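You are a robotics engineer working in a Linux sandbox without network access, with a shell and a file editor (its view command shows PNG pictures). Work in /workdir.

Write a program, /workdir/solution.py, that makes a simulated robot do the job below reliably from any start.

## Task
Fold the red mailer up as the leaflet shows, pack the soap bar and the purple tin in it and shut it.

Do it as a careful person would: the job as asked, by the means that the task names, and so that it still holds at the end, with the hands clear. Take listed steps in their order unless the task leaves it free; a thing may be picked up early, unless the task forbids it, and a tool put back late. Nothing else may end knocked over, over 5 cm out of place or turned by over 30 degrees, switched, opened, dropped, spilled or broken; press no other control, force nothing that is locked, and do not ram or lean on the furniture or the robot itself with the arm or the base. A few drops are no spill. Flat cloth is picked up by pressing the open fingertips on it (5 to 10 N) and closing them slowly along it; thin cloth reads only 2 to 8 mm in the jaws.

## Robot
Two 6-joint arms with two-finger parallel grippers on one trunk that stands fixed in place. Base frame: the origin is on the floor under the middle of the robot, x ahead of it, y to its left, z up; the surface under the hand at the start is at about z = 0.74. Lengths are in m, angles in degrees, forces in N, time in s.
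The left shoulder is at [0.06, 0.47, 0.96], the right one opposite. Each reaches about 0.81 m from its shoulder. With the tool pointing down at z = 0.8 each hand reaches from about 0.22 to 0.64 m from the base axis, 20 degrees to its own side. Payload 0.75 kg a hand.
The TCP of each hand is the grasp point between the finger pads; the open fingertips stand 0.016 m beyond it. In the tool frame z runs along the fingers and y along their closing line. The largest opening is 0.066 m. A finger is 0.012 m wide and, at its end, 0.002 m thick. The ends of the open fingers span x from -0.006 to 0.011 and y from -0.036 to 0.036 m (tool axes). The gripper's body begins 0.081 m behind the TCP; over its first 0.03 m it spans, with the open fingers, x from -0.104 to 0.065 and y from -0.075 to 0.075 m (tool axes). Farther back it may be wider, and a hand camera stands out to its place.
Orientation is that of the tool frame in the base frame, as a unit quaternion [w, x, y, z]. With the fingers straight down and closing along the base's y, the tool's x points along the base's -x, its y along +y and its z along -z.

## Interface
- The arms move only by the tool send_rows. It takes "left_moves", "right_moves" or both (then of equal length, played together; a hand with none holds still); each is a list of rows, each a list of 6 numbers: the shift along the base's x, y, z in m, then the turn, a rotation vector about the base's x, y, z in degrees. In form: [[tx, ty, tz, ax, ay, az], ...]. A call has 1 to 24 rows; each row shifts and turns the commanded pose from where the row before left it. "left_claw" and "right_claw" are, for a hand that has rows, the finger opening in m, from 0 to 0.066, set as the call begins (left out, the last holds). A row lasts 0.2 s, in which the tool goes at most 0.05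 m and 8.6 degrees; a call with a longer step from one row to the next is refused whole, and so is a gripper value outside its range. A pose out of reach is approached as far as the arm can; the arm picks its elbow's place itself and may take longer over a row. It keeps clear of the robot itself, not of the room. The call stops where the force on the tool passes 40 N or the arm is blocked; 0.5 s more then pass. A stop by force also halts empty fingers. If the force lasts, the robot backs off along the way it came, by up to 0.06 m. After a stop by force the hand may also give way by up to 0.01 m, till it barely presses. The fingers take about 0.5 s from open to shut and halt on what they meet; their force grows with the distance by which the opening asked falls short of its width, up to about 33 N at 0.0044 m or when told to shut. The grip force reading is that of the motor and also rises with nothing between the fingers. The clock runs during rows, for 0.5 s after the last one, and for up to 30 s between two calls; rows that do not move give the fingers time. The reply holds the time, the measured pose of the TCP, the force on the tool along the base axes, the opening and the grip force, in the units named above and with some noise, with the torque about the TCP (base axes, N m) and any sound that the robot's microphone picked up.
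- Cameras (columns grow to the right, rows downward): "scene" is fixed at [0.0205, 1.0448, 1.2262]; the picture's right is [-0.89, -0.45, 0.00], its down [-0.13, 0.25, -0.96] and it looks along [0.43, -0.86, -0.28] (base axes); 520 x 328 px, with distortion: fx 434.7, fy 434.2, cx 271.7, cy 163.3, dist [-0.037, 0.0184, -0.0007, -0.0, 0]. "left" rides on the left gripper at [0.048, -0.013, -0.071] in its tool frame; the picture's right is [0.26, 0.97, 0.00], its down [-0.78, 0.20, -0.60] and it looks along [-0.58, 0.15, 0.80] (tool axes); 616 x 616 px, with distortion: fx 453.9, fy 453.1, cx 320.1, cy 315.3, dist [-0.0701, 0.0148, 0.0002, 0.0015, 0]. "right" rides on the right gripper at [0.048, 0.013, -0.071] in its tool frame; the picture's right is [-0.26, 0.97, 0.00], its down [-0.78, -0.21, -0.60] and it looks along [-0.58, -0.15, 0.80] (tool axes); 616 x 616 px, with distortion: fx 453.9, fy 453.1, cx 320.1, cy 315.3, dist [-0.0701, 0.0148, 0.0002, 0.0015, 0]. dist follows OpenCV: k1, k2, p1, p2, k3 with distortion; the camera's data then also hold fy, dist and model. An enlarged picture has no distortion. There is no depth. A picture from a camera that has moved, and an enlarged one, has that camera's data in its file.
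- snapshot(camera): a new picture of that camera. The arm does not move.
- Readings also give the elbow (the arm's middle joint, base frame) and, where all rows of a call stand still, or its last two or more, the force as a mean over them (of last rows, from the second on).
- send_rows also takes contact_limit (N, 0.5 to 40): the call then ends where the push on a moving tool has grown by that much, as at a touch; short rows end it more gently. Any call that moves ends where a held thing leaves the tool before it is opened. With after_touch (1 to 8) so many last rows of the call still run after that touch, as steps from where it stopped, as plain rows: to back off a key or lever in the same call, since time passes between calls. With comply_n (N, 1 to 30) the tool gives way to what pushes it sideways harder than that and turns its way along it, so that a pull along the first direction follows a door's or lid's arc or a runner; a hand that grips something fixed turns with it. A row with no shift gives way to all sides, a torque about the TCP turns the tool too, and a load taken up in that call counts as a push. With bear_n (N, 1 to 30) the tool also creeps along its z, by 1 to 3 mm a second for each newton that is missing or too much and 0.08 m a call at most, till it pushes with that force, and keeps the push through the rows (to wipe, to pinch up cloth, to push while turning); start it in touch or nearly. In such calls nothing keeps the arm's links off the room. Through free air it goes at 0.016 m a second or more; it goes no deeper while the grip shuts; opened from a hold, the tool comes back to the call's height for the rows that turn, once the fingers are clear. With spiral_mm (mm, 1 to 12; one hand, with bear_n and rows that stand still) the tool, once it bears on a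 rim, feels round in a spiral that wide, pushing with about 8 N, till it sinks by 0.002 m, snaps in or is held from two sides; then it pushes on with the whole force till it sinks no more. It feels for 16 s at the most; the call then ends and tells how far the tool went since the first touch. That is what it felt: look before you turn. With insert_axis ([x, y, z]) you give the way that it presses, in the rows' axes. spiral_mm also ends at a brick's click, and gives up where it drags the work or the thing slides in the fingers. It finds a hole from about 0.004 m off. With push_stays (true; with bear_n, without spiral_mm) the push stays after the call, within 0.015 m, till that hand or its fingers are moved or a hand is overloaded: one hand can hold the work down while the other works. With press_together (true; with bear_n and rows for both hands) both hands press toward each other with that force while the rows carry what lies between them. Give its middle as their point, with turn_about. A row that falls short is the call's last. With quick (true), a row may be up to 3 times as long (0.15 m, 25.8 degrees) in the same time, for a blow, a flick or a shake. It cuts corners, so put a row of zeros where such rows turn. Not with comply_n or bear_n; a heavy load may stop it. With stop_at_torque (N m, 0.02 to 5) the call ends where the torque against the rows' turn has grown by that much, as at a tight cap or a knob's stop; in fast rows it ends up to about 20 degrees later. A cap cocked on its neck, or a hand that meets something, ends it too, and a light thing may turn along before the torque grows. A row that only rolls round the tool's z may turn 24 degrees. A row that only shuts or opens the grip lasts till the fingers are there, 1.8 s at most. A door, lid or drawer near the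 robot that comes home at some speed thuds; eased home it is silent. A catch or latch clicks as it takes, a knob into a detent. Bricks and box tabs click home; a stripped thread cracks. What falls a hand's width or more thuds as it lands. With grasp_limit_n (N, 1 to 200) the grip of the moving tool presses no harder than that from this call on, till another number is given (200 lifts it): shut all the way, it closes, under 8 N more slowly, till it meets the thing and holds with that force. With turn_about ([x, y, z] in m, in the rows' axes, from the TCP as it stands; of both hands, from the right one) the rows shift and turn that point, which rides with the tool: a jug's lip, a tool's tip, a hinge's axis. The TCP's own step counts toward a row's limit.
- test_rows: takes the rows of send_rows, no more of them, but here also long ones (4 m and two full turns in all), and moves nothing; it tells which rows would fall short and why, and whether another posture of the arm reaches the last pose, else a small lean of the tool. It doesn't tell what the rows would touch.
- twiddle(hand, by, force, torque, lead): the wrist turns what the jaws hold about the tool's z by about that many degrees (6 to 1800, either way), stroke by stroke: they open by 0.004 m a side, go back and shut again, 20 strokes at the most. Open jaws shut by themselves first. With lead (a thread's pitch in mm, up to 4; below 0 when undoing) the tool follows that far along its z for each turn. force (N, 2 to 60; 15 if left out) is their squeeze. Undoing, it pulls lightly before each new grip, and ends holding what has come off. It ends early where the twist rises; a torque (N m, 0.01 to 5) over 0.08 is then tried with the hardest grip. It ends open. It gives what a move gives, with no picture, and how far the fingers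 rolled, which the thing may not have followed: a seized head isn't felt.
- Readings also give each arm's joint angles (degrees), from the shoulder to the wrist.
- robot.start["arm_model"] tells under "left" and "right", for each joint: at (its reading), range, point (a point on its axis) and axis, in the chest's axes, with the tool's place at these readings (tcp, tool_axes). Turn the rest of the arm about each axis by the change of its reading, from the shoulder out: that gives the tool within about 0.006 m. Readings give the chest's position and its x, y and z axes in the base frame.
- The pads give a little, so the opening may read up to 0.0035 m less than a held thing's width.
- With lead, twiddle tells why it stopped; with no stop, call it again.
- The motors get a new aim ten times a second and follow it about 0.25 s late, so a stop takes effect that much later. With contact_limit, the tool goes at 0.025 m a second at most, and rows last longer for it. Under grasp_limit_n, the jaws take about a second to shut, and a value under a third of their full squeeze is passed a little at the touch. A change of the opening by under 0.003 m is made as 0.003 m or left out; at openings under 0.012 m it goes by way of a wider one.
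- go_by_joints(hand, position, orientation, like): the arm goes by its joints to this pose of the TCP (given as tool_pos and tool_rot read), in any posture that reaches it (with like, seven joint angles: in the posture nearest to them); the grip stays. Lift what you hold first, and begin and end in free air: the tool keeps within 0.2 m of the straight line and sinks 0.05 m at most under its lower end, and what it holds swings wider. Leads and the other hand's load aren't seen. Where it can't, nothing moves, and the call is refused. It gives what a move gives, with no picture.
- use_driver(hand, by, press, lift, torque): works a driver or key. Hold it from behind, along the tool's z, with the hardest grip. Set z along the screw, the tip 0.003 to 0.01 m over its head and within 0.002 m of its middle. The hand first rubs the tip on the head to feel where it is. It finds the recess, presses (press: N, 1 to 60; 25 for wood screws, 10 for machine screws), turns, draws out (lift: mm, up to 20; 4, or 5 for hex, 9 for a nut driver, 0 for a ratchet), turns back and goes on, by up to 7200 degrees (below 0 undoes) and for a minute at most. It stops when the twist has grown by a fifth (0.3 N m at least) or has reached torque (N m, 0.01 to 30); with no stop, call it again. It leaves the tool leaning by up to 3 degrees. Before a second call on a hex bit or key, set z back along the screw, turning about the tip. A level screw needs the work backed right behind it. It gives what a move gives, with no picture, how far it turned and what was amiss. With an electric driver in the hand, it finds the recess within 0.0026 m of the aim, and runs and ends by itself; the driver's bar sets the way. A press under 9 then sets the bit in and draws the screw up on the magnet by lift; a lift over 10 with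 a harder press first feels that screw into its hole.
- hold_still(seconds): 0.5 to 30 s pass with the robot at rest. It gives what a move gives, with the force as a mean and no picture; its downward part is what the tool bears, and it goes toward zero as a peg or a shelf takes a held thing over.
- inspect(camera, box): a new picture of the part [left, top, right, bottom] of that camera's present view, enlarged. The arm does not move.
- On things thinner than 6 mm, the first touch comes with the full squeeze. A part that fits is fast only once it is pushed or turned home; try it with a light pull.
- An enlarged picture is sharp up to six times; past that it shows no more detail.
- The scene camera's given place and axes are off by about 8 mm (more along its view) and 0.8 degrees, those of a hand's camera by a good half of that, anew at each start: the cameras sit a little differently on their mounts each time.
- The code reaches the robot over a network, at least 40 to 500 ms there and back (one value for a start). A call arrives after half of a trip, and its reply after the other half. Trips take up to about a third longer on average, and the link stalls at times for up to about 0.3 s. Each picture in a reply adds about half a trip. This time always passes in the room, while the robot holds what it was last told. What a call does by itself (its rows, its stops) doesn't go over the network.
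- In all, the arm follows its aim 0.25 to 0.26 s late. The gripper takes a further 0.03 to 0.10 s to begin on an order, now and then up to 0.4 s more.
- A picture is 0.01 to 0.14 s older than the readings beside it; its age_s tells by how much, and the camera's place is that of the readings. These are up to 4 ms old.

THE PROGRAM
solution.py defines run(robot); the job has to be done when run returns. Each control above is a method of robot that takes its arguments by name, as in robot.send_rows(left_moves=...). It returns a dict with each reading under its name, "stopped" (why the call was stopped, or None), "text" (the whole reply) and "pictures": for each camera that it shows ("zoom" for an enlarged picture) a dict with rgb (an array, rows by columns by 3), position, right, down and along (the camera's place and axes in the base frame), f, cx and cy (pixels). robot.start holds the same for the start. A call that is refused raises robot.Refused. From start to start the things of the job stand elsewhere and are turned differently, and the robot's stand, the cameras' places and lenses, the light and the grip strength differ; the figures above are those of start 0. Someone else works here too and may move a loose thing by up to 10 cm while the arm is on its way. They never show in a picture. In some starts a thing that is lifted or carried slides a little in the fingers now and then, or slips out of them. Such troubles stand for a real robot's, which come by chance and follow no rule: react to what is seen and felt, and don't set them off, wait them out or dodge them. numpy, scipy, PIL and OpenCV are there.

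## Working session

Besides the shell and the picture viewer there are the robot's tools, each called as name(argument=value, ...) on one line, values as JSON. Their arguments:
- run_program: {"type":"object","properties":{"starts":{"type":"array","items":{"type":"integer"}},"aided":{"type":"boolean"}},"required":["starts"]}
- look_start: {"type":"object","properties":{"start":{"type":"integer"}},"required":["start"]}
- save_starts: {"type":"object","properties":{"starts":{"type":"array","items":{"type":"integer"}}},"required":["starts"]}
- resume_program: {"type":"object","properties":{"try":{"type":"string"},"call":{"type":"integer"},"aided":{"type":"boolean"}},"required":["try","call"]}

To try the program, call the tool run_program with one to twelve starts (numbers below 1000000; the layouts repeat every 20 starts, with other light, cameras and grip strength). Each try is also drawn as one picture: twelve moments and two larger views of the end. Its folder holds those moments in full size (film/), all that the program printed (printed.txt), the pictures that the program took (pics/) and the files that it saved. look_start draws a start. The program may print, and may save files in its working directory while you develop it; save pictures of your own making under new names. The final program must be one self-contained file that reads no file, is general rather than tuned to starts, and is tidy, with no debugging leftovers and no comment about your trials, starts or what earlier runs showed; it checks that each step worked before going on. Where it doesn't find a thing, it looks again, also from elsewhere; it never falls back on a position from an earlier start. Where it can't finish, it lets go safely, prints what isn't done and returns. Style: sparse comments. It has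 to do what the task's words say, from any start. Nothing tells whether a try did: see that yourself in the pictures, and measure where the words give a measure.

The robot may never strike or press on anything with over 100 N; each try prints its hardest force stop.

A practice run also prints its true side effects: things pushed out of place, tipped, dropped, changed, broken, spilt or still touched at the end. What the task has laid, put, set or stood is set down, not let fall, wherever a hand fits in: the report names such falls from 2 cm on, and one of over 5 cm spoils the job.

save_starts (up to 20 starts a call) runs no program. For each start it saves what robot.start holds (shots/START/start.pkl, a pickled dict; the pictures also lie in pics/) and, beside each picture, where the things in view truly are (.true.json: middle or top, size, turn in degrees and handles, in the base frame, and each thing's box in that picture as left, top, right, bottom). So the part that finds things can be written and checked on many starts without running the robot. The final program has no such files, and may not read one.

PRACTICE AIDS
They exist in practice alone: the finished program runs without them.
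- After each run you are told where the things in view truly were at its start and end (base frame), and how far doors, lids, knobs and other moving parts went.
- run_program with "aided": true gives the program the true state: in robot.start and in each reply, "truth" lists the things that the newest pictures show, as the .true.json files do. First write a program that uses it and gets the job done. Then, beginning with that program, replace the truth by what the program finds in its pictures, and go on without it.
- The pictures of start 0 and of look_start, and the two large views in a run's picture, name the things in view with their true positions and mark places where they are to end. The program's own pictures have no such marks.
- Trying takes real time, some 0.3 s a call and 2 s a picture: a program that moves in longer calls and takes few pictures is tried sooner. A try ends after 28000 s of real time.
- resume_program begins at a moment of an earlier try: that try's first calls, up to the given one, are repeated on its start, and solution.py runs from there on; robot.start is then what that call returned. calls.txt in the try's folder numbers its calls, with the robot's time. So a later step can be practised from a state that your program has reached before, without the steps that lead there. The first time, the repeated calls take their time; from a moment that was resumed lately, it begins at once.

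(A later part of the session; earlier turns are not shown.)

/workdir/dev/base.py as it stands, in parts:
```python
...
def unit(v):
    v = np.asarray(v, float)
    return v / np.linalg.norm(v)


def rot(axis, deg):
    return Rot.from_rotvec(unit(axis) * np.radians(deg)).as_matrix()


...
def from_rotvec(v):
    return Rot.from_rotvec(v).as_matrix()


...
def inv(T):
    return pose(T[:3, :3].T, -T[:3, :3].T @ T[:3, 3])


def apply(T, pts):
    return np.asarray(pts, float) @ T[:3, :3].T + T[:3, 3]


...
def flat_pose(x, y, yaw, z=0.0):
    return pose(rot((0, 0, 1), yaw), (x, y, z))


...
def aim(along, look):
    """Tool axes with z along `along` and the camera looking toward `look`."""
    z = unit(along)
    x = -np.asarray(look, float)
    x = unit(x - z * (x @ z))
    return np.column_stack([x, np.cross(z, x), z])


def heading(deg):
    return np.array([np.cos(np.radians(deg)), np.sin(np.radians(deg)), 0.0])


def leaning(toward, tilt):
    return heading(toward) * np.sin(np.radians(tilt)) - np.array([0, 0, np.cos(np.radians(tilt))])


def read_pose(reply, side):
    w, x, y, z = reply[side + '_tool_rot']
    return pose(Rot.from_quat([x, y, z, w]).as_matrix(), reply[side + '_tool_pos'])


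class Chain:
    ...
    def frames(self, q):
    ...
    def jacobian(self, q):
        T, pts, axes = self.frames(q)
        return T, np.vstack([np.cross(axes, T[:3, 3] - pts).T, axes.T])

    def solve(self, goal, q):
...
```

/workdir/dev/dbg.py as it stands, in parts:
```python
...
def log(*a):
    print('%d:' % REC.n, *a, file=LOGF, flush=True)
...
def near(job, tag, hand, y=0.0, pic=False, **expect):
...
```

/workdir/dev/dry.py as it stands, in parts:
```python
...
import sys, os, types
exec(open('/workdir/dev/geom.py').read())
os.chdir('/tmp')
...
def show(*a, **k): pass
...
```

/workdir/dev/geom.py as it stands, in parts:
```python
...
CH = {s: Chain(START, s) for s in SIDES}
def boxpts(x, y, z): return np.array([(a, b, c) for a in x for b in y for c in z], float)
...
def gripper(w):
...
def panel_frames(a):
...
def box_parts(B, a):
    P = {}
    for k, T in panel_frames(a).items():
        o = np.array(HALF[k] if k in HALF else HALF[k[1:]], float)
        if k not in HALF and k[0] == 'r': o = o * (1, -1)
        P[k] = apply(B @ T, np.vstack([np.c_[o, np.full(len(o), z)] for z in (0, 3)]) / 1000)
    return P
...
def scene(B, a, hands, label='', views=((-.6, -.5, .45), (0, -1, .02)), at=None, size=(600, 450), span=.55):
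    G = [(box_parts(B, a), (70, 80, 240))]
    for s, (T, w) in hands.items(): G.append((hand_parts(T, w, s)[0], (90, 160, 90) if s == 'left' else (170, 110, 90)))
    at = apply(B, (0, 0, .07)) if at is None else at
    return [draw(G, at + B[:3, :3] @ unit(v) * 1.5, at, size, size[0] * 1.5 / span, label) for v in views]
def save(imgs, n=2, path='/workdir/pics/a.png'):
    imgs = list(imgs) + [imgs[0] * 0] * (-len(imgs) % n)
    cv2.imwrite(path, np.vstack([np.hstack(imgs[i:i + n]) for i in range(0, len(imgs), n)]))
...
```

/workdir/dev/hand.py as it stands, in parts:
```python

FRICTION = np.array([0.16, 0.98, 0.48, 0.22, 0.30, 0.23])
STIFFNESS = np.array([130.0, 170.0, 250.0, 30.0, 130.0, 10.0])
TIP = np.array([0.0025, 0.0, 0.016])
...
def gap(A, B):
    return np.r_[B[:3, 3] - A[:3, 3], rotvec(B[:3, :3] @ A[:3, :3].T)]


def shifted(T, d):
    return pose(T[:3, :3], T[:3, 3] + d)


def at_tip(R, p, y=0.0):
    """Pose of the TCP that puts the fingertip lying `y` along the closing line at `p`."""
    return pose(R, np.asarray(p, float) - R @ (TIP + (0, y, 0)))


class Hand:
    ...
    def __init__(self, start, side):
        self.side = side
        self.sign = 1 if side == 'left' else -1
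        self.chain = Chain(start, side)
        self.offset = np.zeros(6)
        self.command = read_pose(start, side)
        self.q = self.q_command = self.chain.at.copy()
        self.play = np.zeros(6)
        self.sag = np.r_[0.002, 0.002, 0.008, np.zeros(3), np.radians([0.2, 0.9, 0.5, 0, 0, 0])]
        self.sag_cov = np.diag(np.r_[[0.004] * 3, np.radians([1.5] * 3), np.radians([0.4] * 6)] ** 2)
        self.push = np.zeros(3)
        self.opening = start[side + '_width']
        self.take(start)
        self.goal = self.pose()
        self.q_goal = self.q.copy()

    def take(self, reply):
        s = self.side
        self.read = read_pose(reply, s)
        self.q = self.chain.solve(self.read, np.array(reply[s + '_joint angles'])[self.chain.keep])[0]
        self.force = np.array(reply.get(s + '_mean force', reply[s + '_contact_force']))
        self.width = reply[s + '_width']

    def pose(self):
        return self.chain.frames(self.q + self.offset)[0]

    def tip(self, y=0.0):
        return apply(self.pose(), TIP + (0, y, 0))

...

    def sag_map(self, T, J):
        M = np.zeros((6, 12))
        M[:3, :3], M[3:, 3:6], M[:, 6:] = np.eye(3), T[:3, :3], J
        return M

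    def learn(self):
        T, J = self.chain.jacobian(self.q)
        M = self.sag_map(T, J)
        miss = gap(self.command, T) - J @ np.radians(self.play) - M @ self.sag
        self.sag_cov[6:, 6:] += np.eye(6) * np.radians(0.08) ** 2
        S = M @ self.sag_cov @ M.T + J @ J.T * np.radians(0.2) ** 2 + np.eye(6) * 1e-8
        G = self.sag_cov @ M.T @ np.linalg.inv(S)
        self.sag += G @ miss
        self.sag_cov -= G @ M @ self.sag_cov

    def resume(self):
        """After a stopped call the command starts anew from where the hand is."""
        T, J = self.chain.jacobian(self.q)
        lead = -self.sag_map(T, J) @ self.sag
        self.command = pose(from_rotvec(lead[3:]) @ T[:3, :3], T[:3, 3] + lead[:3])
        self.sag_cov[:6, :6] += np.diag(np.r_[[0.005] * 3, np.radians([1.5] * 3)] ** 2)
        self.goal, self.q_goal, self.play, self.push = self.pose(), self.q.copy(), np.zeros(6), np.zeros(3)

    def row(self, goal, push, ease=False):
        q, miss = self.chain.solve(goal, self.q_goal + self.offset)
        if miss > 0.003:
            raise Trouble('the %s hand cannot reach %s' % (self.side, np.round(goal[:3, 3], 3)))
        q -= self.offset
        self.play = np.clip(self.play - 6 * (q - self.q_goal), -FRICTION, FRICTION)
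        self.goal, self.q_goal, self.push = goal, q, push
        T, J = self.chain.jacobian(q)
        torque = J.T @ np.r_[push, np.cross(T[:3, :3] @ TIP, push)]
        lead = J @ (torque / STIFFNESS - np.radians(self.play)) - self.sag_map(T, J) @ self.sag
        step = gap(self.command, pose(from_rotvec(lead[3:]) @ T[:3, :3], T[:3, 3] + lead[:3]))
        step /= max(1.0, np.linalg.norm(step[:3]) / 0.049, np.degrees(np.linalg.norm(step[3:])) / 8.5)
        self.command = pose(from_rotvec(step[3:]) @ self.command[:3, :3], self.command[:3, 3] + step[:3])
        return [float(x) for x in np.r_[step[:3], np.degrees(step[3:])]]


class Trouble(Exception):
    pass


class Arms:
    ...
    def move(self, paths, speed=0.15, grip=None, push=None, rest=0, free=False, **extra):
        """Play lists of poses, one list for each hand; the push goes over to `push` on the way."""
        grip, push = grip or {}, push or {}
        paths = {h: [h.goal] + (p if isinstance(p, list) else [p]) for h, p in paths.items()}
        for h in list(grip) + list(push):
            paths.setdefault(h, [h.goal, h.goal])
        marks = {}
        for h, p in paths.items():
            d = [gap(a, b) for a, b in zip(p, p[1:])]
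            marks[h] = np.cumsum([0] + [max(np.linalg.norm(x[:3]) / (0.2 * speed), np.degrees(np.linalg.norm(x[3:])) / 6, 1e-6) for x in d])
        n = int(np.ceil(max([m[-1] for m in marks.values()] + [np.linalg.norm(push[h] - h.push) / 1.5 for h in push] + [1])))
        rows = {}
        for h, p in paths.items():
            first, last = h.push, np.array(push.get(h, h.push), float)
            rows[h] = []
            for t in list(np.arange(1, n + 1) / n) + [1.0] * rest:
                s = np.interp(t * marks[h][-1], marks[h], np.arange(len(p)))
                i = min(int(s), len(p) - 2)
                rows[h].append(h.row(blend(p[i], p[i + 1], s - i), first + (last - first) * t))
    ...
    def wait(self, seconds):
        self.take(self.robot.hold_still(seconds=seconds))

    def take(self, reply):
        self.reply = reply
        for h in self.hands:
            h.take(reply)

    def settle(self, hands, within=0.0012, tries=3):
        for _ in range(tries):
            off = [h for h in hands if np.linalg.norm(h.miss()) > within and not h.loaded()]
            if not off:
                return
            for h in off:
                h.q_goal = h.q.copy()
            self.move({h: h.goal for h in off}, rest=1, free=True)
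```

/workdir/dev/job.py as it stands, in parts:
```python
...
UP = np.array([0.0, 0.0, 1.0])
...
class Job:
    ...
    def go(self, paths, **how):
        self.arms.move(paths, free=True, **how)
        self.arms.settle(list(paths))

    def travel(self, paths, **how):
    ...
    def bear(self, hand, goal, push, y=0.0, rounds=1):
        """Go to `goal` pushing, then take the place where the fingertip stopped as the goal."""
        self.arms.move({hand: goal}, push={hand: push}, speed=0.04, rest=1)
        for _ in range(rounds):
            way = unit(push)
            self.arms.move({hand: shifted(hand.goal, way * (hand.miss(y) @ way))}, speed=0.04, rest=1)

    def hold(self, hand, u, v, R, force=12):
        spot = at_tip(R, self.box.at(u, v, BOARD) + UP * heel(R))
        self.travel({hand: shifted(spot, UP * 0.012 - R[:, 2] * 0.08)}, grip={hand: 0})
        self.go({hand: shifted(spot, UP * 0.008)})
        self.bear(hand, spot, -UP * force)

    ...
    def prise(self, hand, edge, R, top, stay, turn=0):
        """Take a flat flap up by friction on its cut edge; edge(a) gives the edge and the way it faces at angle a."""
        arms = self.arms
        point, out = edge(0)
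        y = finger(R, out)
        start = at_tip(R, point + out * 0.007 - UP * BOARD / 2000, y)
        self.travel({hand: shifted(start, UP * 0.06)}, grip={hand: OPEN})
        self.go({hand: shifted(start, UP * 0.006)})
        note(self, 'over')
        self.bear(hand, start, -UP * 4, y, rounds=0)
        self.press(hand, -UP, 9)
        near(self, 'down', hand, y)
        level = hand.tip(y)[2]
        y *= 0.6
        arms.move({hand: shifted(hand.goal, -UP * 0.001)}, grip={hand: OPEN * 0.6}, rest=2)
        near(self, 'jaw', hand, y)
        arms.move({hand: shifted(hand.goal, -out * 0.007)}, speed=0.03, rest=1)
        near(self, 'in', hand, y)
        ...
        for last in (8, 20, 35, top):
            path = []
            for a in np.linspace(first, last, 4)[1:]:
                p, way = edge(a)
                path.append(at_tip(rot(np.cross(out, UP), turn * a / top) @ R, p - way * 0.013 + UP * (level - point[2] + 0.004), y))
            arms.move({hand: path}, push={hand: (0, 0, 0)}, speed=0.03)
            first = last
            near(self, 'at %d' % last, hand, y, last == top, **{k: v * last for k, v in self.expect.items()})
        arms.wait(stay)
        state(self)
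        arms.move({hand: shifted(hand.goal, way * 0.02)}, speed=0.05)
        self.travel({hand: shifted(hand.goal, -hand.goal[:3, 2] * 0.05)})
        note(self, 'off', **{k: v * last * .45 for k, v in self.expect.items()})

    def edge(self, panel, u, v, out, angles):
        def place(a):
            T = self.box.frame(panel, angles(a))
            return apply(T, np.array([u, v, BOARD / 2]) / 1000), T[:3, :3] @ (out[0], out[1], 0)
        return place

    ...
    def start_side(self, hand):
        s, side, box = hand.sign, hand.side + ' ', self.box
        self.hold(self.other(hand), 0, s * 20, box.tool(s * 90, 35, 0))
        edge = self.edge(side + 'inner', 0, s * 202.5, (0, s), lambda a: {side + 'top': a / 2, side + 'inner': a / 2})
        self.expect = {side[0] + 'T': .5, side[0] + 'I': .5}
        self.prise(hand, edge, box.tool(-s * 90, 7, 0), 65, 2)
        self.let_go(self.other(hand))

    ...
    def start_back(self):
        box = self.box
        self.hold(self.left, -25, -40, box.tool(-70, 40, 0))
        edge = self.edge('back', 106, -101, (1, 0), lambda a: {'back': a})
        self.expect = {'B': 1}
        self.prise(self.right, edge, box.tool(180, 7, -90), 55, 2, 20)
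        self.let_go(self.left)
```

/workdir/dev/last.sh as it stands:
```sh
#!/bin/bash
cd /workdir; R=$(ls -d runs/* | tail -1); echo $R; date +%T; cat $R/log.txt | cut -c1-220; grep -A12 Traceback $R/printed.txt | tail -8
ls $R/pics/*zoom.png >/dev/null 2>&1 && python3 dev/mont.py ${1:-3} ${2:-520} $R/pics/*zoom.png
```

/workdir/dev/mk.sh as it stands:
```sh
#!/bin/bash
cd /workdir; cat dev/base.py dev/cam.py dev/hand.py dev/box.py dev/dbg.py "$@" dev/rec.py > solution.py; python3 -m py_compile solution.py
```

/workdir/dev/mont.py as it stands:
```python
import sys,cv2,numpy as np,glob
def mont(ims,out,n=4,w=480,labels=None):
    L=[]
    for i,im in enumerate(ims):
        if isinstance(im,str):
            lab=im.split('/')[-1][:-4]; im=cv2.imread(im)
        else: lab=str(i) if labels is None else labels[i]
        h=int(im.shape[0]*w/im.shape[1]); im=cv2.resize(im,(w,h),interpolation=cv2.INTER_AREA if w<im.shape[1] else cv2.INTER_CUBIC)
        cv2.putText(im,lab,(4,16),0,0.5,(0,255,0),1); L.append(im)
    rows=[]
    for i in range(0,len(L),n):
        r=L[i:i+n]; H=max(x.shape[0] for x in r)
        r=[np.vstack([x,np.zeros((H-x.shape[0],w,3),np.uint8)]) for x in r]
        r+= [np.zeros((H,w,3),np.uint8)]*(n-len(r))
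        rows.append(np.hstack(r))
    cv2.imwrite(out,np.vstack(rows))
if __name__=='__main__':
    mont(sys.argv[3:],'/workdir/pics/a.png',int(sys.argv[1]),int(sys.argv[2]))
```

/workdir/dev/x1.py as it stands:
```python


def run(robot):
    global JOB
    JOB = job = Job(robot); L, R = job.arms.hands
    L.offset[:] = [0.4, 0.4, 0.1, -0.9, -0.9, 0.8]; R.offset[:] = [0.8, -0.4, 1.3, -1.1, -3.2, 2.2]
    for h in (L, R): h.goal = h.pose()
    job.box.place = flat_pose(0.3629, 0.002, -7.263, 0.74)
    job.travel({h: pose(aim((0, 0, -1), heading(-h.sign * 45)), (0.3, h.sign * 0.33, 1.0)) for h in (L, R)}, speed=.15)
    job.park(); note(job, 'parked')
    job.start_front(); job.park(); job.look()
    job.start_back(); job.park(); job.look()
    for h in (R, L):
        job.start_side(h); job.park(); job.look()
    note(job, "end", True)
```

View /workdir/pics/a.png

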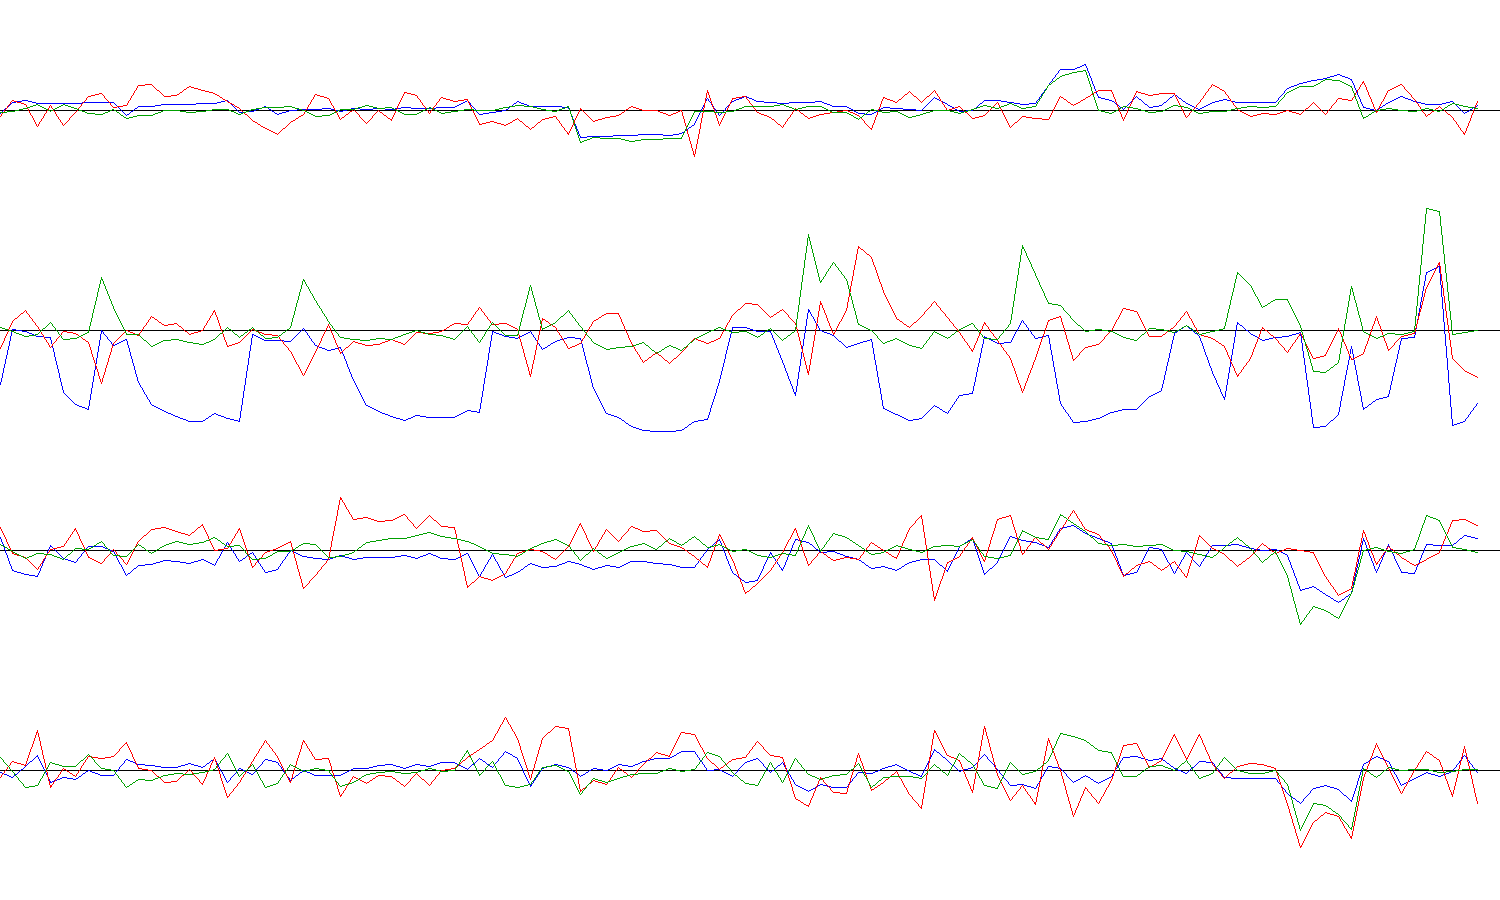

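```bash
cd /workdir; python3 - <<'E'
s=open('dev/hand.py').read()
s=s.replace('''FRICTION = np.array([0.16, 0.98, 0.48, 0.22, 0.30, 0.23])
STIFFNESS = np.array([130.0, 170.0, 250.0, 30.0, 130.0, 10.0])''','''PLAY = np.radians([0.16, 0.5, 0.45, 0.2, 0.25, 0.18])
STIFFNESS = np.array([170.0, 270.0, 450.0, 70.0, 280.0, 50.0])''')
a=s.index("        self.command = read_pose(start, side)"); b=s.index("    def take(self, reply):\n        s = self.side")
s=s[:a]+'''        # What the joints fall short by: a fixed shift, joint biases, droop under the arm's weight, and play.
        self.sag = np.r_[np.zeros(12), np.radians([0, 2.3, 0.3, 2, 1.5, 0]), np.ones(6)]
        self.sag_cov = np.diag(np.r_[np.zeros(6), np.radians([0.3] * 6 + [0, 0.7, 0.7, 1.5, 1.5, 0]), [0.3] * 6] ** 2)
        self.opening = start[side + '_width']
        self.take(start)
        self.resume()

'''+s[b:]
a=s.index("    def sag_map("); b=s.index("class Trouble")
s=s[:a]+'''    def sag_map(self, T, J):
        shift = np.eye(6)
        shift[3:, 3:] = T[:3, :3]
        play = PLAY + np.radians([0, 1.45, 0, 0, 0, 0]) * np.abs(J[2])
        return np.hstack([shift, J, -J * J[2], -J * play * self.sense])

    def learn(self):
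        T, J = self.chain.jacobian(self.q)
        M = self.sag_map(T, J)
        self.sag_cov[6:12, 6:12] += np.eye(6) * np.radians(0.07) ** 2
        S = M @ self.sag_cov @ M.T + J @ J.T * np.radians(0.2) ** 2 + np.eye(6) * 1e-8
        G = self.sag_cov @ M.T @ np.linalg.inv(S)
        self.sag += G @ (gap(self.command, T) - M @ self.sag)
        self.sag_cov -= G @ M @ self.sag_cov

    def led(self, T, lead):
        return pose(from_rotvec(lead[3:]) @ T[:3, :3], T[:3, 3] + lead[:3])

    def resume(self):
        """At the start and after a stopped call the command is not known, only where the hand is."""
        self.goal, self.q_goal, self.q_led = self.pose(), self.q.copy(), self.q.copy()
        self.sense, self.push = np.zeros(6), np.zeros(3)
        T, J = self.chain.jacobian(self.q)
        self.command = self.led(T, -self.sag_map(T, J) @ self.sag)
        self.sag_cov[:6, :6] += np.diag(np.r_[[0.005] * 3, np.radians([1.5] * 3)] ** 2)

    def row(self, goal, push):
        q, miss = self.chain.solve(goal, self.q_goal + self.offset)
        if miss > 0.003:
            raise Trouble('the %s hand cannot reach %s' % (self.side, np.round(goal[:3, 3], 3)))
        q -= self.offset
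        T, J = self.chain.jacobian(q)
        strain = J.T @ np.r_[push, np.cross(T[:3, :3] @ TIP, push)] / STIFFNESS
        q_led = q + np.degrees(strain)
        self.sense = np.clip(self.sense + (q_led - self.q_led) / 0.15, -1, 1)
        self.goal, self.q_goal, self.q_led, self.push = goal, q, q_led, push
        step = gap(self.command, self.led(T, J @ strain - self.sag_map(T, J) @ self.sag))
        step /= max(1.0, np.linalg.norm(step[:3]) / 0.049, np.degrees(np.linalg.norm(step[3:])) / 8.5)
        self.command = self.led(self.command, step)
        return [float(x) for x in np.r_[step[:3], np.degrees(step[3:])]]


'''+s[b:]
s=s.replace("h.q_goal = h.q.copy()\n            self.move","h.q_led = h.q.copy()\n            self.move")
s=s.replace("np.linalg.norm(push[h] - h.push) / 1.5","np.linalg.norm(push[h] - h.push) / 3")
s=s.replace("        self.offset = np.zeros(6)\n","        self.offset = np.zeros(6)\n",1)
open('dev/hand.py','w').write(s)
s=open('dev/job.py').read()
a=s.index('        self.bear(hand, start, -UP * 4, y, rounds=0)'); b=s.index('        arms.wait(stay)')
s=s[:a]+'''        self.bear(hand, start, -UP * 10, y)
        near(self, 'down', hand, y)
        level = hand.tip(y)[2]
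        arms.move({hand: shifted(hand.goal, -out * 0.007 - UP * 0.001)}, push={hand: -out * 11 - UP * 8}, speed=0.02, rest=1)
        near(self, 'in', hand, y)
        first = 0
        for last in (8, 20, 35, top):
            path = []
            for a in np.linspace(first, last, 4)[1:]:
                p, way = edge(a)
                path.append(at_tip(rot(np.cross(out, UP), turn * a / top) @ R, p - way * 0.002 + UP * (level - point[2]), y))
            arms.move({hand: path}, push={hand: -way * 9 + np.cross(way, np.cross(UP, out)) * 2}, speed=0.03)
            first = last
            near(self, 'at %d' % last, hand, y, last == top, **{k: v * last for k, v in self.expect.items()})
'''+s[b:]
s=s.replace("arms.move({hand: shifted(hand.goal, way * 0.02)}, speed=0.05)","arms.move({hand: shifted(hand.goal, way * 0.008)}, push={hand: (0, 0, 0)}, speed=0.05)")
s=s.replace("force=12):","force=20):").replace("lambda a: {side + 'top': a / 2, side + 'inner': a / 2}","lambda a: {side + 'inner': a}").replace("{side[0] + 'T': .5, side[0] + 'I': .5}","{side[0] + 'I': 1}")
s=s.replace("self.edge('back', 106, -101,","self.edge('back', 105, -99,").replace("point + out * 0.007","point + out * 0.006")
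s=s.replace("        self.arms.move(paths, free=True, **how)\n        self.arms.settle(list(paths))","        self.arms.move(paths, free=True, **how)\n        show(self, 'go', list(paths))\n        self.arms.settle(list(paths))")
open('dev/job.py','w').write(s)
E
sed -n 22,42p dev/hand.py; python3 -c "
import numpy as np
out=np.array([-1.,0,0]);UP=np.array([0,0,1.]);print(np.cross(out,np.cross(UP,out)))"; dev/mk.sh dev/job.py dev/x1.py; python3 dev/dry.py dev/job.py dev/x1.py | cut -c1-150 | tail -3
```

```text
    return pose(R, np.asarray(p, float) - R @ (TIP + (0, y, 0)))


class Hand:
    """One arm: its calibration, and the command that makes its soft joints reach a wanted pose."""

    def __init__(self, start, side):
        self.side = side
        self.sign = 1 if side == 'left' else -1
        self.chain = Chain(start, side)
        self.offset = np.zeros(6)
        # What the joints fall short by: a fixed shift, joint biases, droop under the arm's weight, and play.
        self.sag = np.r_[np.zeros(12), np.radians([0, 2.3, 0.3, 2, 1.5, 0]), np.ones(6)]
        self.sag_cov = np.diag(np.r_[np.zeros(6), np.radians([0.3] * 6 + [0, 0.7, 0.7, 1.5, 1.5, 0]), [0.3] * 6] ** 2)
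        self.opening = start[side + '_width']
        self.take(start)
        self.resume()

    def take(self, reply):
        s = self.side
        self.read = read_pose(reply, s)
[0. 0. 1.]
at 65            l box -2 f+1-lI@0.5 | q [43, 31, 96, 8, 49, 31]
off              l box 5 f+1-lI@0.2 | q [42, 25, 95, 7, 57, 31]
end               | q [32, 0, 116, 10, 59, -63] [32, 0, 116, 10, 59, -63]
```

run_program(starts=[1], aided=true)

```text
start 1: the program ran to its end; ended at 186 s after 151 calls; force stops 0; side effects: none; picture: runs/021_start1/film.png
truly, at the start (base frame, m): red mailer middle [0.363, 0.002, 0.741], turned -97.0 degrees; soap bar middle [0.655, 0.265, 0.749], turned -63.0 degrees; red mailer inside top [0.367, 0.001, 0.743], turned -97.0 degrees; purple tin middle [0.62, -0.215, 0.749], turned 115.0 degrees; red mailer right outer wall middle [0.348, -0.113, 0.741], turned to -0.0 degrees (shut 90.0, open 0.0); red mailer right wall top middle [0.345, -0.144, 0.741], turned to 0.0 degrees (shut 90.0, open 0.0); red mailer right front ear middle [0.27, -0.096, 0.741], turned to -0.0 degrees (shut 90.0, open 0.0); red mailer right inner wall middle [0.341, -0.174, 0.741], turned to 0.0 degrees (shut 90.0, open 0.0); red mailer right back ear middle [0.429, -0.116, 0.741], turned to 0.0 degrees (shut 90.0, open 0.0); red mailer front wall middle [0.282, 0.012, 0.741], turned to 0.0 degrees (shut 90.0, open 0.0); red mailer back wall middle [0.444, -0.008, 0.741], turned to -0.0 degrees (shut 90.0, open 0.0); red mailer right lid wing middle [0.512, -0.115, 0.741], turned to 0.0 degrees (shut 90.0, open 0.0); red mailer lid middle [0.523, -0.018, 0.741], turned to -0.0 degrees (shut 90.0, open 0.0); red mailer left outer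 wall middle [0.378, 0.117, 0.741], turned to -0.0 degrees (shut 90.0, open 0.0); red mailer left front ear middle [0.297, 0.12, 0.741], turned to -0.0 degrees (shut 90.0, open 0.0); red mailer left back ear middle [0.456, 0.1, 0.741], turned to 0.0 degrees (shut 90.0, open 0.0)
truly, at the end (base frame, m): red mailer middle [0.37, 0.0, 0.742], turned -98.0 degrees; soap bar middle [0.655, 0.265, 0.749], turned -63.0 degrees; red mailer inside top [0.374, -0.001, 0.743], turned -98.0 degrees; purple tin middle [0.62, -0.215, 0.749], turned 115.0 degrees; red mailer right inner wall middle [0.347, -0.171, 0.758], turned to 35.4 degrees (shut 90.0, open 0.0); red mailer left inner wall middle [0.394, 0.171, 0.755], turned to 30.3 degrees (shut 90.0, open 0.0); orange salt slab middle [0.33, -0.384, 0.753], turned -94.0 degrees; red mailer right wall top middle [0.35, -0.146, 0.742], turned to 0.6 degrees (shut 90.0, open 0.0); red mailer left wall top middle [0.39, 0.145, 0.742], turned to 0.4 degrees (shut 90.0, open 0.0); pink salt slab middle [0.42, -0.386, 0.753], turned -94.0 degrees; red mailer right outer wall middle [0.354, -0.115, 0.742], turned to 0.0 degrees (shut 90.0, open 0.0); red mailer left front ear middle [0.305, 0.118, 0.742], turned to 0.0 degrees (shut 90.0, open 0.0); red mailer left outer wall middle [0.386, 0.115, 0.742], turned to 0.0 degrees (shut 90.0, open 0.0); red mailer right back ear middle [0.435, -0.119, 0.745], turned to 0.1 degrees (shut 90.0, open 0.0); red mailer right front ear middle [0.276, -0.097, 0.742], turned to 0.0 degrees (shut 90.0, open 0.0); red mailer left back ear middle [0.464, 0.096, 0.745], turned to 0.1 degrees (shut 90.0, open 0.0)
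truly, parts that move: red mailer right outer wall turns from 90 (shut) to 0 (open) degrees: -0 at the start, -0.1 to 2.3 on the way, 0 at the end; red mailer right wall top turns from 90 (shut) to 0 (open) degrees: 0 at the start, 0 to 13.2 on the way, 0.6 at the end; red mailer right front ear turns from 90 (shut) to 0 (open) degrees: -0 at the start, -0 to -0 on the way, 0 at the end; red mailer right inner wall turns from 90 (shut) to 0 (open) degrees: 0 at the start, 0 to 68.2 on the way, 35.4 at the end; red mailer right back ear turns from 90 (shut) to 0 (open) degrees: 0 at the start, 0 to 15.5 on the way, 0.1 at the end; red mailer front wall turns from 90 (shut) to 0 (open) degrees: 0 at the start, 0 to 12.4 on the way, 0 at the end; red mailer back wall turns from 90 (shut) to 0 (open) degrees: -0 at the start, -0 to 27.6 on the way, 6.7 at the end; red mailer right lid wing turns from 90 (shut) to 0 (open) degrees: 0 at the start, 0 to 0 on the way, 0 at the end
```

```bash
cd /workdir; dev/last.sh 3 500 | sed 's/ ?.*//' | grep -v '^[0-9]*:       box'
```

```text
runs/021_start1
18:39:54
2: parked  
5: go | l (39 -15 11) e(-1 -0 -1) F(-3 3 2) w0.0  
13: go | r (-83 -26 9) e(-1 -1 -1) F(0 1 0) w66.1  
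16: over | l (37 -13 1) e(-3 2 0) F(-8 9 26) w0.0 | r (-82 -24 10) e(0 1 0) F(2 5 -1) w66.1  
20: down r (-114.1 -27.1 0.3) goal (-114 -25 0) F (-1 -2 17) w66 box (1 -1) 0.0    
22: in r (-109.6 -26.2 0.2) goal (-107 -25 -1) F (-13 -7 13) w66 box (1 -1) 0.0    
24: at 8 r (-101.2 -26.9 4.7) goal (-106 -25 8) F (-5 -0 -5) w66 box (6 -1) 0.4  F=5  
26: at 20 r (-99.9 -26.8 12.9) goal (-103 -25 18) F (-7 0 -5) w66 box (6 -1) 0.4    
28: at 35 r (-81.6 -29.2 28.6) goal (-97 -25 30) F (1 -0 -2) w66 box (6 -1) 0.4    
30: at 55 r (-72.5 -30.3 38.5) goal (-84 -25 43) F (-0 0 -2) w66 box (6 -1) 0.4    
35: off | l (41 -13 1) e(1 2 -0) F(-3 6 25) w0.0 | r (-62 -24 105) e(0 1 1) F(-0 0 -1) w66.1  
43: go | l (-26 -40 13) e(-1 -0 0) F(-2 2 2) w0.0  
51: go | r (77 -100 9) e(-1 -1 -1) F(1 0 1) w66.1  
54: over | l (-26 -39 3) e(-1 1 0) F(-6 10 27) w0.0 | r (78 -99 10) e(-1 0 -0) F(3 3 -2) w66.1  
58: down r (109.9 -101.0 -1.4) goal (111 -99 -1) F (-5 -4 15) w65 box (0 -1) 0.3    
60: in r (107.9 -101.3 -1.4) goal (104 -99 -2) F (16 3 2) w66 box (0 -1) 0.3    
62: at 8 r (106.8 -102.7 4.8) goal (103 -99 5) F (14 2 -4) w66 box (0 -1) -0.1  B=6 rBe=3  
64: at 20 r (104.9 -103.0 13.8) goal (100 -99 15) F (15 4 -4) w66 box (0 -1) -0.2  B=14 rBe=12  
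66: at 35 r (99.3 -104.1 25.7) goal (94 -99 27) F (13 2 -0) w66 box (-0 -2) -0.7  B=28 rBe=16  
68: at 55 r (71.3 -97.1 31.7) goal (82 -99 39) F (3 5 -2) w66 box (-0 -2) -0.7  B=6  
73: off | l (-27 -40 3) e(-2 0 -0) F(-6 8 27) w0.0 | r (44 -98 90) e(1 1 3) F(2 2 -1) w66.1  
81: go | l (-1 -19 12) e(-1 1 0) F(-2 4 2) w0.0  
86: go | r (-0 -177 11) e(-0 -1 1) F(1 -0 2) w66.1  
89: over | l (-2 -18 2) e(-2 2 -0) F(-6 11 25) w0.0 | r (0 -176 9) e(0 -0 -1) F(1 1 -1) w66.1  
93: down r (-0.9 -210.7 -1.1) goal (0 -208 -1) F (-2 -1 17) w66 box (1 -1) 0.4  B=7  
95: in r (-0.8 -203.8 -1.0) goal (0 -202 -2) F (-4 -16 11) w66 box (1 -1) 0.4  B=7  
97: at 8 r (-0.7 -203.7 3.3) goal (0 -200 6) F (-1 -12 -3) w66 box (1 -1) 0.4  B=7 rO=2  
99: at 20 r (-0.7 -202.1 13.4) goal (0 -197 16) F (-1 -12 -1) w66 box (1 -1) 0.4  B=7 rT=8 rI=8  
101: at 35 r (-0.8 -197.3 25.9) goal (0 -191 28) F (-1 -15 2) w66 box (1 -1) 0.4  B=7 rT=13 rI=16  
103: at 65 r (-0.6 -174.5 47.3) goal (0 -171 45) F (-5 -12 16) w66 box (1 -1) 0.4  B=7 rI=66  
108: off | l (-2 -19 2) e(-2 1 -0) F(-6 10 28) w0.0 | r (2 -147 108) e(2 1 2) F(0 0 -2) w66.1  
115: go | r (1 19 13) e(1 -1 1) F(-2 -2 2) w0.0  
122: go | l (-3 175 10) e(-3 -1 -0) F(1 -1 2) w65.8  
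125: over | l (-1 177 10) e(-1 1 -0) F(2 -3 -2) w65.8 | r (-2 18 2) e(-2 -2 -0) F(-7 -10 27) w0.0  
129: down l (-3.6 211.5 -2.7) goal (0 209 -3) F (-5 2 21) w66 box (0 1) 0.4  B=7  
131: in l (-1.9 202.9 -2.2) goal (0 202 -4) F (-7 14 15) w66 box (1 1) 0.3  B=7  
133: at 8 l (-1.8 203.0 1.6) goal (0 200 4) F (-3 10 -3) w66 box (1 1) 0.3  B=7 lO=2  
135: at 20 l (-1.6 201.5 11.0) goal (0 197 15) F (-3 11 -1) w66 box (1 1) 0.3  B=7 lT=7 lI=7  
137: at 35 l (-1.5 197.5 23.1) goal (0 191 26) F (-4 13 1) w66 box (1 1) 0.3  B=7 lT=13 lI=14  
139: at 65 l (-1.3 178.9 43.1) goal (0 171 43) F (-7 14 14) w66 box (1 1) 0.3  B=7 lI=58  
144: off | l (1 147 105) e(1 -1 1) F(-0 0 -2) w65.8 | r (-2 19 2) e(-2 -1 -0) F(-8 -10 28) w0.0  
149: end  
```

```bash
cd /workdir
cat > dev/fast.py <<'E'
# fast clearance scoring + optimiser, everything in the box frame (mm) with the box at CANON
exec(open('/workdir/dev/geom.py').read())
from functools import lru_cache
CANON = flat_pose(0.37, 0, 0, 0.74)
def solid(V, step=6.0):
    h = ConvexHull(V); eq = np.unique(np.round(h.equations, 3), axis=0); P = [V[h.vertices]]; seen = set()
    for i, s in enumerate(h.simplices):
        for k, nb in enumerate(h.neighbors[i]):
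            e = tuple(sorted(np.delete(s, k)))
            if e in seen or h.equations[i, :3] @ h.equations[nb, :3] > .995: continue
            seen.add(e); a, b = V[list(e)]; n = int(np.linalg.norm(b - a) / step) + 1
            P.append(a + (b - a) * (np.arange(1, n) / n)[:, None])
    return np.vstack(P), eq
class Cloud:
    def __init__(s, parts):
        s.names = list(parts); s.P = np.vstack([p for p, e in parts.values()]); s.E = np.vstack([e for p, e in parts.values()])
        s.pi = np.cumsum([0] + [len(p) for p, e in parts.values()])[:-1]; s.ei = np.cumsum([0] + [len(e) for p, e in parts.values()])[:-1]
@lru_cache(200)
def hand_cloud(w):
    G = {k: v * 1000 for k, v in gripper(w / 1000).items()}; parts = {}
    for k, V in G.items():
        if k[0] != 'f': parts[k] = solid(V, 9); continue
        sg = 1 if '+' in k else -1; h = w / 2
        cut = lambda z: boxpts((-4 - (16.5 - z) * .323, 9 + (16.5 - z) * .301), (sg * (h + (16.5 - z) * .086), sg * (h + 2.5 + (16.5 - z) * .441)), (z,))
        parts['t' + k[1]] = solid(np.vstack([cut(16.5), cut(4)]), 4); parts['m' + k[1]] = solid(np.vstack([cut(4), cut(-15)]), 5)
        parts['f' + k[1]] = solid(np.vstack([cut(-15), V[V[:, 2] < -20]]), 7)
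    return Cloud(parts)
NEED = dict(t=0, m=2, f=5)
FLAT = {k: solid(V * 1000, 7) for k, V in box_parts(np.eye(4), {}).items() if k[1:] not in ('t1', 't2')}
def moved(sol, T):
    P, E = sol; n = E[:, :3] @ T[:3, :3].T
    return P @ T[:3, :3].T + T[:3, 3], np.c_[n, E[:, 3] - n @ T[:3, 3]]
def mm(T): return pose(T[:3, :3], T[:3, 3] * 1000)
@lru_cache(400)
def _box(items):
    F = panel_frames(dict(items)); return Cloud({k: moved(s, mm(F[k])) for k, s in FLAT.items()})
def box_cloud(a): return _box(tuple(sorted((k, round(v)) for k, v in a.items())))
def table(A, TA, B, TB=np.eye(4)):
    """part-by-part separation, A placed at TA and B at TB"""
    D = inv(TB) @ TA; Di = inv(D)
    d1 = np.minimum.reduceat(np.maximum.reduceat(apply(D, A.P).astype('f4') @ B.E[:, :3].T.astype('f4') + B.E[:, 3].astype('f4'), B.ei, 1), A.pi, 0)
    d2 = np.minimum.reduceat(np.maximum.reduceat(apply(Di, B.P).astype('f4') @ A.E[:, :3].T.astype('f4') + A.E[:, 3].astype('f4'), A.ei, 1), B.pi, 0)
    return np.minimum(d1, d2.T)
_pts = CH['left'].frames(np.zeros(6))[1]
_c = CH['left']; _T, _p, _a = _c.frames(_c.at); _W = _T[:3, 3] - .205 * _T[:3, 2]
_perp = lambda v: v - _a[1] * (v @ _a[1]); L1, L2 = np.linalg.norm(_perp(_p[2] - _p[1])) * 1000, np.linalg.norm(_perp(_W - _p[2])) * 1000
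def arm(side, T, place=None):
    """wrist centre, elbow, reach margin, q5, q6 for a pose in the box frame"""
    S = apply(inv(CANON if place is None else place), (0.06, 0.47 if side == 'left' else -0.47, 0.96)) * 1000; W = T[:3, 3] - 205 * T[:3, 2]; d = np.linalg.norm(W - S); e = (W - S) / d
    up = unit(np.array([0, 0, 1.]) - e * e[2]); x = np.clip((d * d + L1 * L1 - L2 * L2) / (2 * d), -L1, L1); E = S + e * x + up * np.sqrt(L1 * L1 - x * x)
    f = unit(W - E); n = unit(np.cross((0, 0, 1), e)); c = np.cross(f, T[:3, 2]); q5 = np.degrees(np.arctan2(np.linalg.norm(c), f @ T[:3, 2])); c = unit(c)
    q4 = np.degrees(np.arctan2(np.cross(n, c) @ f, n @ c)); q6 = np.degrees(np.arctan2(np.cross(c, T[:3, 1]) @ T[:3, 2], c @ T[:3, 1]))
    return W, E, L1 + L2 - d, q4, q5, q6
def tool(toward, tilt, look): return aim(leaning(toward, tilt), heading(look))
def tip_at(R, p, y=0.0): return pose(R, np.asarray(p, float) - R @ (TIP * 1000 + (0, y, 0)))
def on(panel, u, v, w, a): return apply(mm(panel_frames(a)[panel]), (u, v, w))
PLAT = Cloud({'plat': solid(boxpts((-600, 165 - 370), (-400, 400), (-100, 110)), 60)})
def terms(a, hands, touch={}, extra=None):
    """margins in mm; touch[side] = {panel: parts that may touch it}"""
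    out = []; B = box_cloud(a); A = {}
    for side, (T, w) in hands.items():
        H = hand_cloud(int(round(w))); c = side[0]; D = table(H, T, B) - np.array([NEED.get(n[0], 8) if len(n) == 2 else 8 for n in H.names])[:, None]
        for j, pn in enumerate(B.names):
            free = touch.get(side, {}).get(pn, '')
            for i, n in enumerate(H.names):
                if len(n) == 2 and (n[0] in free.split() or n in free.split()): D[i, j] = 99
        i, j = np.unravel_index(D.argmin(), D.shape); out.append((D[i, j], c + ' ' + H.names[i] + '-' + B.names[j]))
        P = apply(T, H.P); z = np.minimum.reduceat(P[:, 2], H.pi) - [{'t': -99, 'm': -99, 'f': 3}[n[0]] if len(n) == 2 else 10 for n in H.names]; out.append((z.min(), c + ' table'))
        out.append((np.maximum(P[:, 0] + 205, P[:, 2] - 110).min() - 12, c + ' plat'))
        W, E, reach, q4, q5, q6 = A[side] = arm(side, T)
        out += [((reach - 25) * .5, c + ' reach'), (q5 - 18, c + ' q5'), (112 - q5, c + ' q5max'), ((165 - abs(q6)) * .5, c + ' q6'), ((120 - abs(q4)) * .5, c + ' q4')]
        balls = W + np.outer((0, .2, .4), E - W); d = np.maximum.reduceat(balls @ B.E[:, :3].T + B.E[:, 3], B.ei, 1); out.append((d.min() - 55, c + ' wrist-box'))
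        if extra is not None: out.append((table(H, T, extra).min() - 5, c + ' extra'))
    if len(hands) == 2:
        (T1, w1), (T2, w2) = hands['left'], hands['right']; H1, H2 = hand_cloud(int(round(w1))), hand_cloud(int(round(w2))); D = table(H1, T1, H2, T2)
        i, j = np.unravel_index(D.argmin(), D.shape); out.append((D[i, j] - 15, 'hands %s-%s' % (H1.names[i], H2.names[j])))
        for (s1, H, T), s2 in ((('left', H1, T1), 'right'), (('right', H2, T2), 'left')):
            W, E = A[s2][:2]; balls = W + np.outer((0, .2, .4), E - W); P = np.vstack([apply(T, H.P[::3])])
            out.append((np.linalg.norm(P[:, None] - balls, axis=2).min() - 60, 'wrist-hand'))
        out.append((np.linalg.norm(A['left'][0] - A['right'][0]) - 115, 'wrists'))
    return out
def worst(stage, p):
    T = []
    for k, st in enumerate(stage(**p)):
        T += [(v, n, k) for v, n in (terms(*st) if isinstance(st[0], dict) else [st])]
    return sorted(T)
def optimise(stage, seeds=1, n=350, show=True, **spec):
    """spec: name=(start, sigma[, low, high]) or a fixed number"""
    keys = [k for k, v in spec.items() if isinstance(v, tuple)]; fixed = {k: v for k, v in spec.items() if k not in keys}
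    x0 = np.array([spec[k][0] for k in keys], float); sg = np.array([spec[k][1] for k in keys], float)
    lo = np.array([spec[k][2] if len(spec[k]) > 2 else -1e9 for k in keys]); hi = np.array([spec[k][3] if len(spec[k]) > 2 else 1e9 for k in keys])
    def f(x):
        v = np.array([t[0] for t in worst(stage, dict(fixed, **dict(zip(keys, x))))]); return v[0] - 2.5 * np.log(np.exp(-(v - v[0]) / 2.5).sum())
    best = []
    for seed in range(seeds):
        rng = np.random.default_rng(seed); x = np.clip(x0 + (rng.normal(size=len(x0)) * sg if seed else 0), lo, hi); fx = f(x); s = .5
        for _ in range(n if keys else 0):
            y = np.clip(x + s * sg * rng.normal(size=len(x)) * (rng.random(len(x)) < max(.35, 2 / len(x))), lo, hi); fy = f(y)
            if fy > fx: x, fx, s = y, fy, min(1, s * 1.3)
            else: s = max(.08, s * .95)
        p = dict(fixed, **dict(zip(keys, np.round(x).astype(int).tolist()))); best.append((fx, p))
        seen = {}; [seen.setdefault(n, '%.0f %s@%d' % (v, n, k)) for v, n, k in worst(stage, p)]
        if show: print(stage.__name__, '%.1f' % fx, ' '.join('%s=%s' % kv for kv in p.items()), '|', '; '.join(list(seen.values())[:5]), flush=True)
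    return max(best, key=lambda b: b[0])[1]
def picture(stage, p, ks, views=((-.7, -.5, .45), (0, -1, .02), (-1, 0, .02), (0, 0, 1)), span=.5):
    S = [s for s in stage(**p) if isinstance(s[0], dict)]; I = []
    for k in ks: I += scene(CANON, S[k][0], {s: (CANON @ pose(T[:3, :3], T[:3, 3] / 1000), w / 1000) for s, (T, w) in S[k][1].items()}, str(k), size=(380, 290), span=span, views=views)
    save(I, len(views))
def holder(u, v, to, tilt, look):
    R = tool(to, tilt, look); return tip_at(R, (u, v, 3 + 6.5 * abs(R[2, 0]) + 2.5 * abs(R[2, 1]))), 0
def keyed(keys, t):
    return tool(*[np.interp(t, [k[0] for k in keys], [k[i] for k in keys]) for i in (1, 2, 3)])
def fy(R, way, w=66): return np.sign(R[:, 1] @ way) * w / 2
HOLD = {k: 't m' for k in ('floor', 'lO', 'rO')}
E
cat > dev/o1.py <<'E'
exec(open('/workdir/dev/fast.py').read())
import time
print(L1, L2, arm('right', tip_at(tool(0, 7, -90), (-115, -25, 0), 33))[2:])
def front(hu, hv, ht, hl, hk, pv, t0, l0, k0, t1, l1, k1, t2, l2, k2):
    H = holder(hu, hv, ht, hl, hk); keys = [(10, t0, l0, k0), (70, t1, l1, k1), (140, t2, l2, k2)]
    for a in (10, 30, 50, 70, 95, 120, 140):
        R = keyed(keys, a); A = dict(F=a); out = unit(on('F', -108, 0, -9, A) - on('F', -108, 0, 0, A)); y = fy(R, np.array([-1., 0, 0]))
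        edge = on('F', -108.5, pv, 0, A); z = R[:, 2]
        tip = edge + z * min(9, (edge[2] - 1.5) / -z[2]) if a < 85 else on('F', -99, pv, -1, A)
        yield A, dict(left=H, right=(tip_at(R, tip, y), 66)), dict(left=HOLD, right={'F': 't%s m%s' % (('+-'[int(y < 0)],) * 2)})
        if a == 10: yield (np.degrees(np.arcsin(-np.sign(y) * R[2, 1])) - 14, 'ramp'); yield (10 - 13 * abs(R[2, 0]) * 2, 'roll')
    yield (10 - abs(hv - pv) * .1, 'offset')
t = time.time()
p = optimise(front, 2, 250, hu=(35, 10, 0, 45), hv=(10, 20), ht=(-115, 15), hl=(40, 6), hk=(-25, 25), pv=(-40, 10, -70, -22), t0=(30, 25), l0=(25, 5), k0=(90, 20), t1=(70, 25), l1=(20, 8), k1=(90, 20), t2=(70, 25), l2=(20, 8), k2=(90, 20))
print(time.time() - t)
E
python3 dev/o1.py
```

```text
305.8450091728151 300.19425209829484 (np.float64(143.28920195082515), np.float64(-9.160531438879234), np.float64(47.05802052688176), np.float64(169.14581621924634))
front 0.9 hu=19 hv=42 ht=-110 hl=36 hk=-27 pv=-23 t0=11 l0=22 k0=87 t1=71 l1=13 k1=74 t2=70 l2=20 k2=91 | 4 offset@9; 6 r plat@0; 7 ramp@1; 8 hands rail-block@8; 8 roll@2
front 1.9 hu=26 hv=20 ht=-111 hl=31 hk=50 pv=-33 t0=-1 l0=21 k0=90 t1=49 l1=14 k1=77 t2=85 l2=24 k2=54 | 5 offset@9; 7 ramp@1; 7 r plat@0; 10 r f+-F@0; 10 roll@2
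15.061914682388306
```

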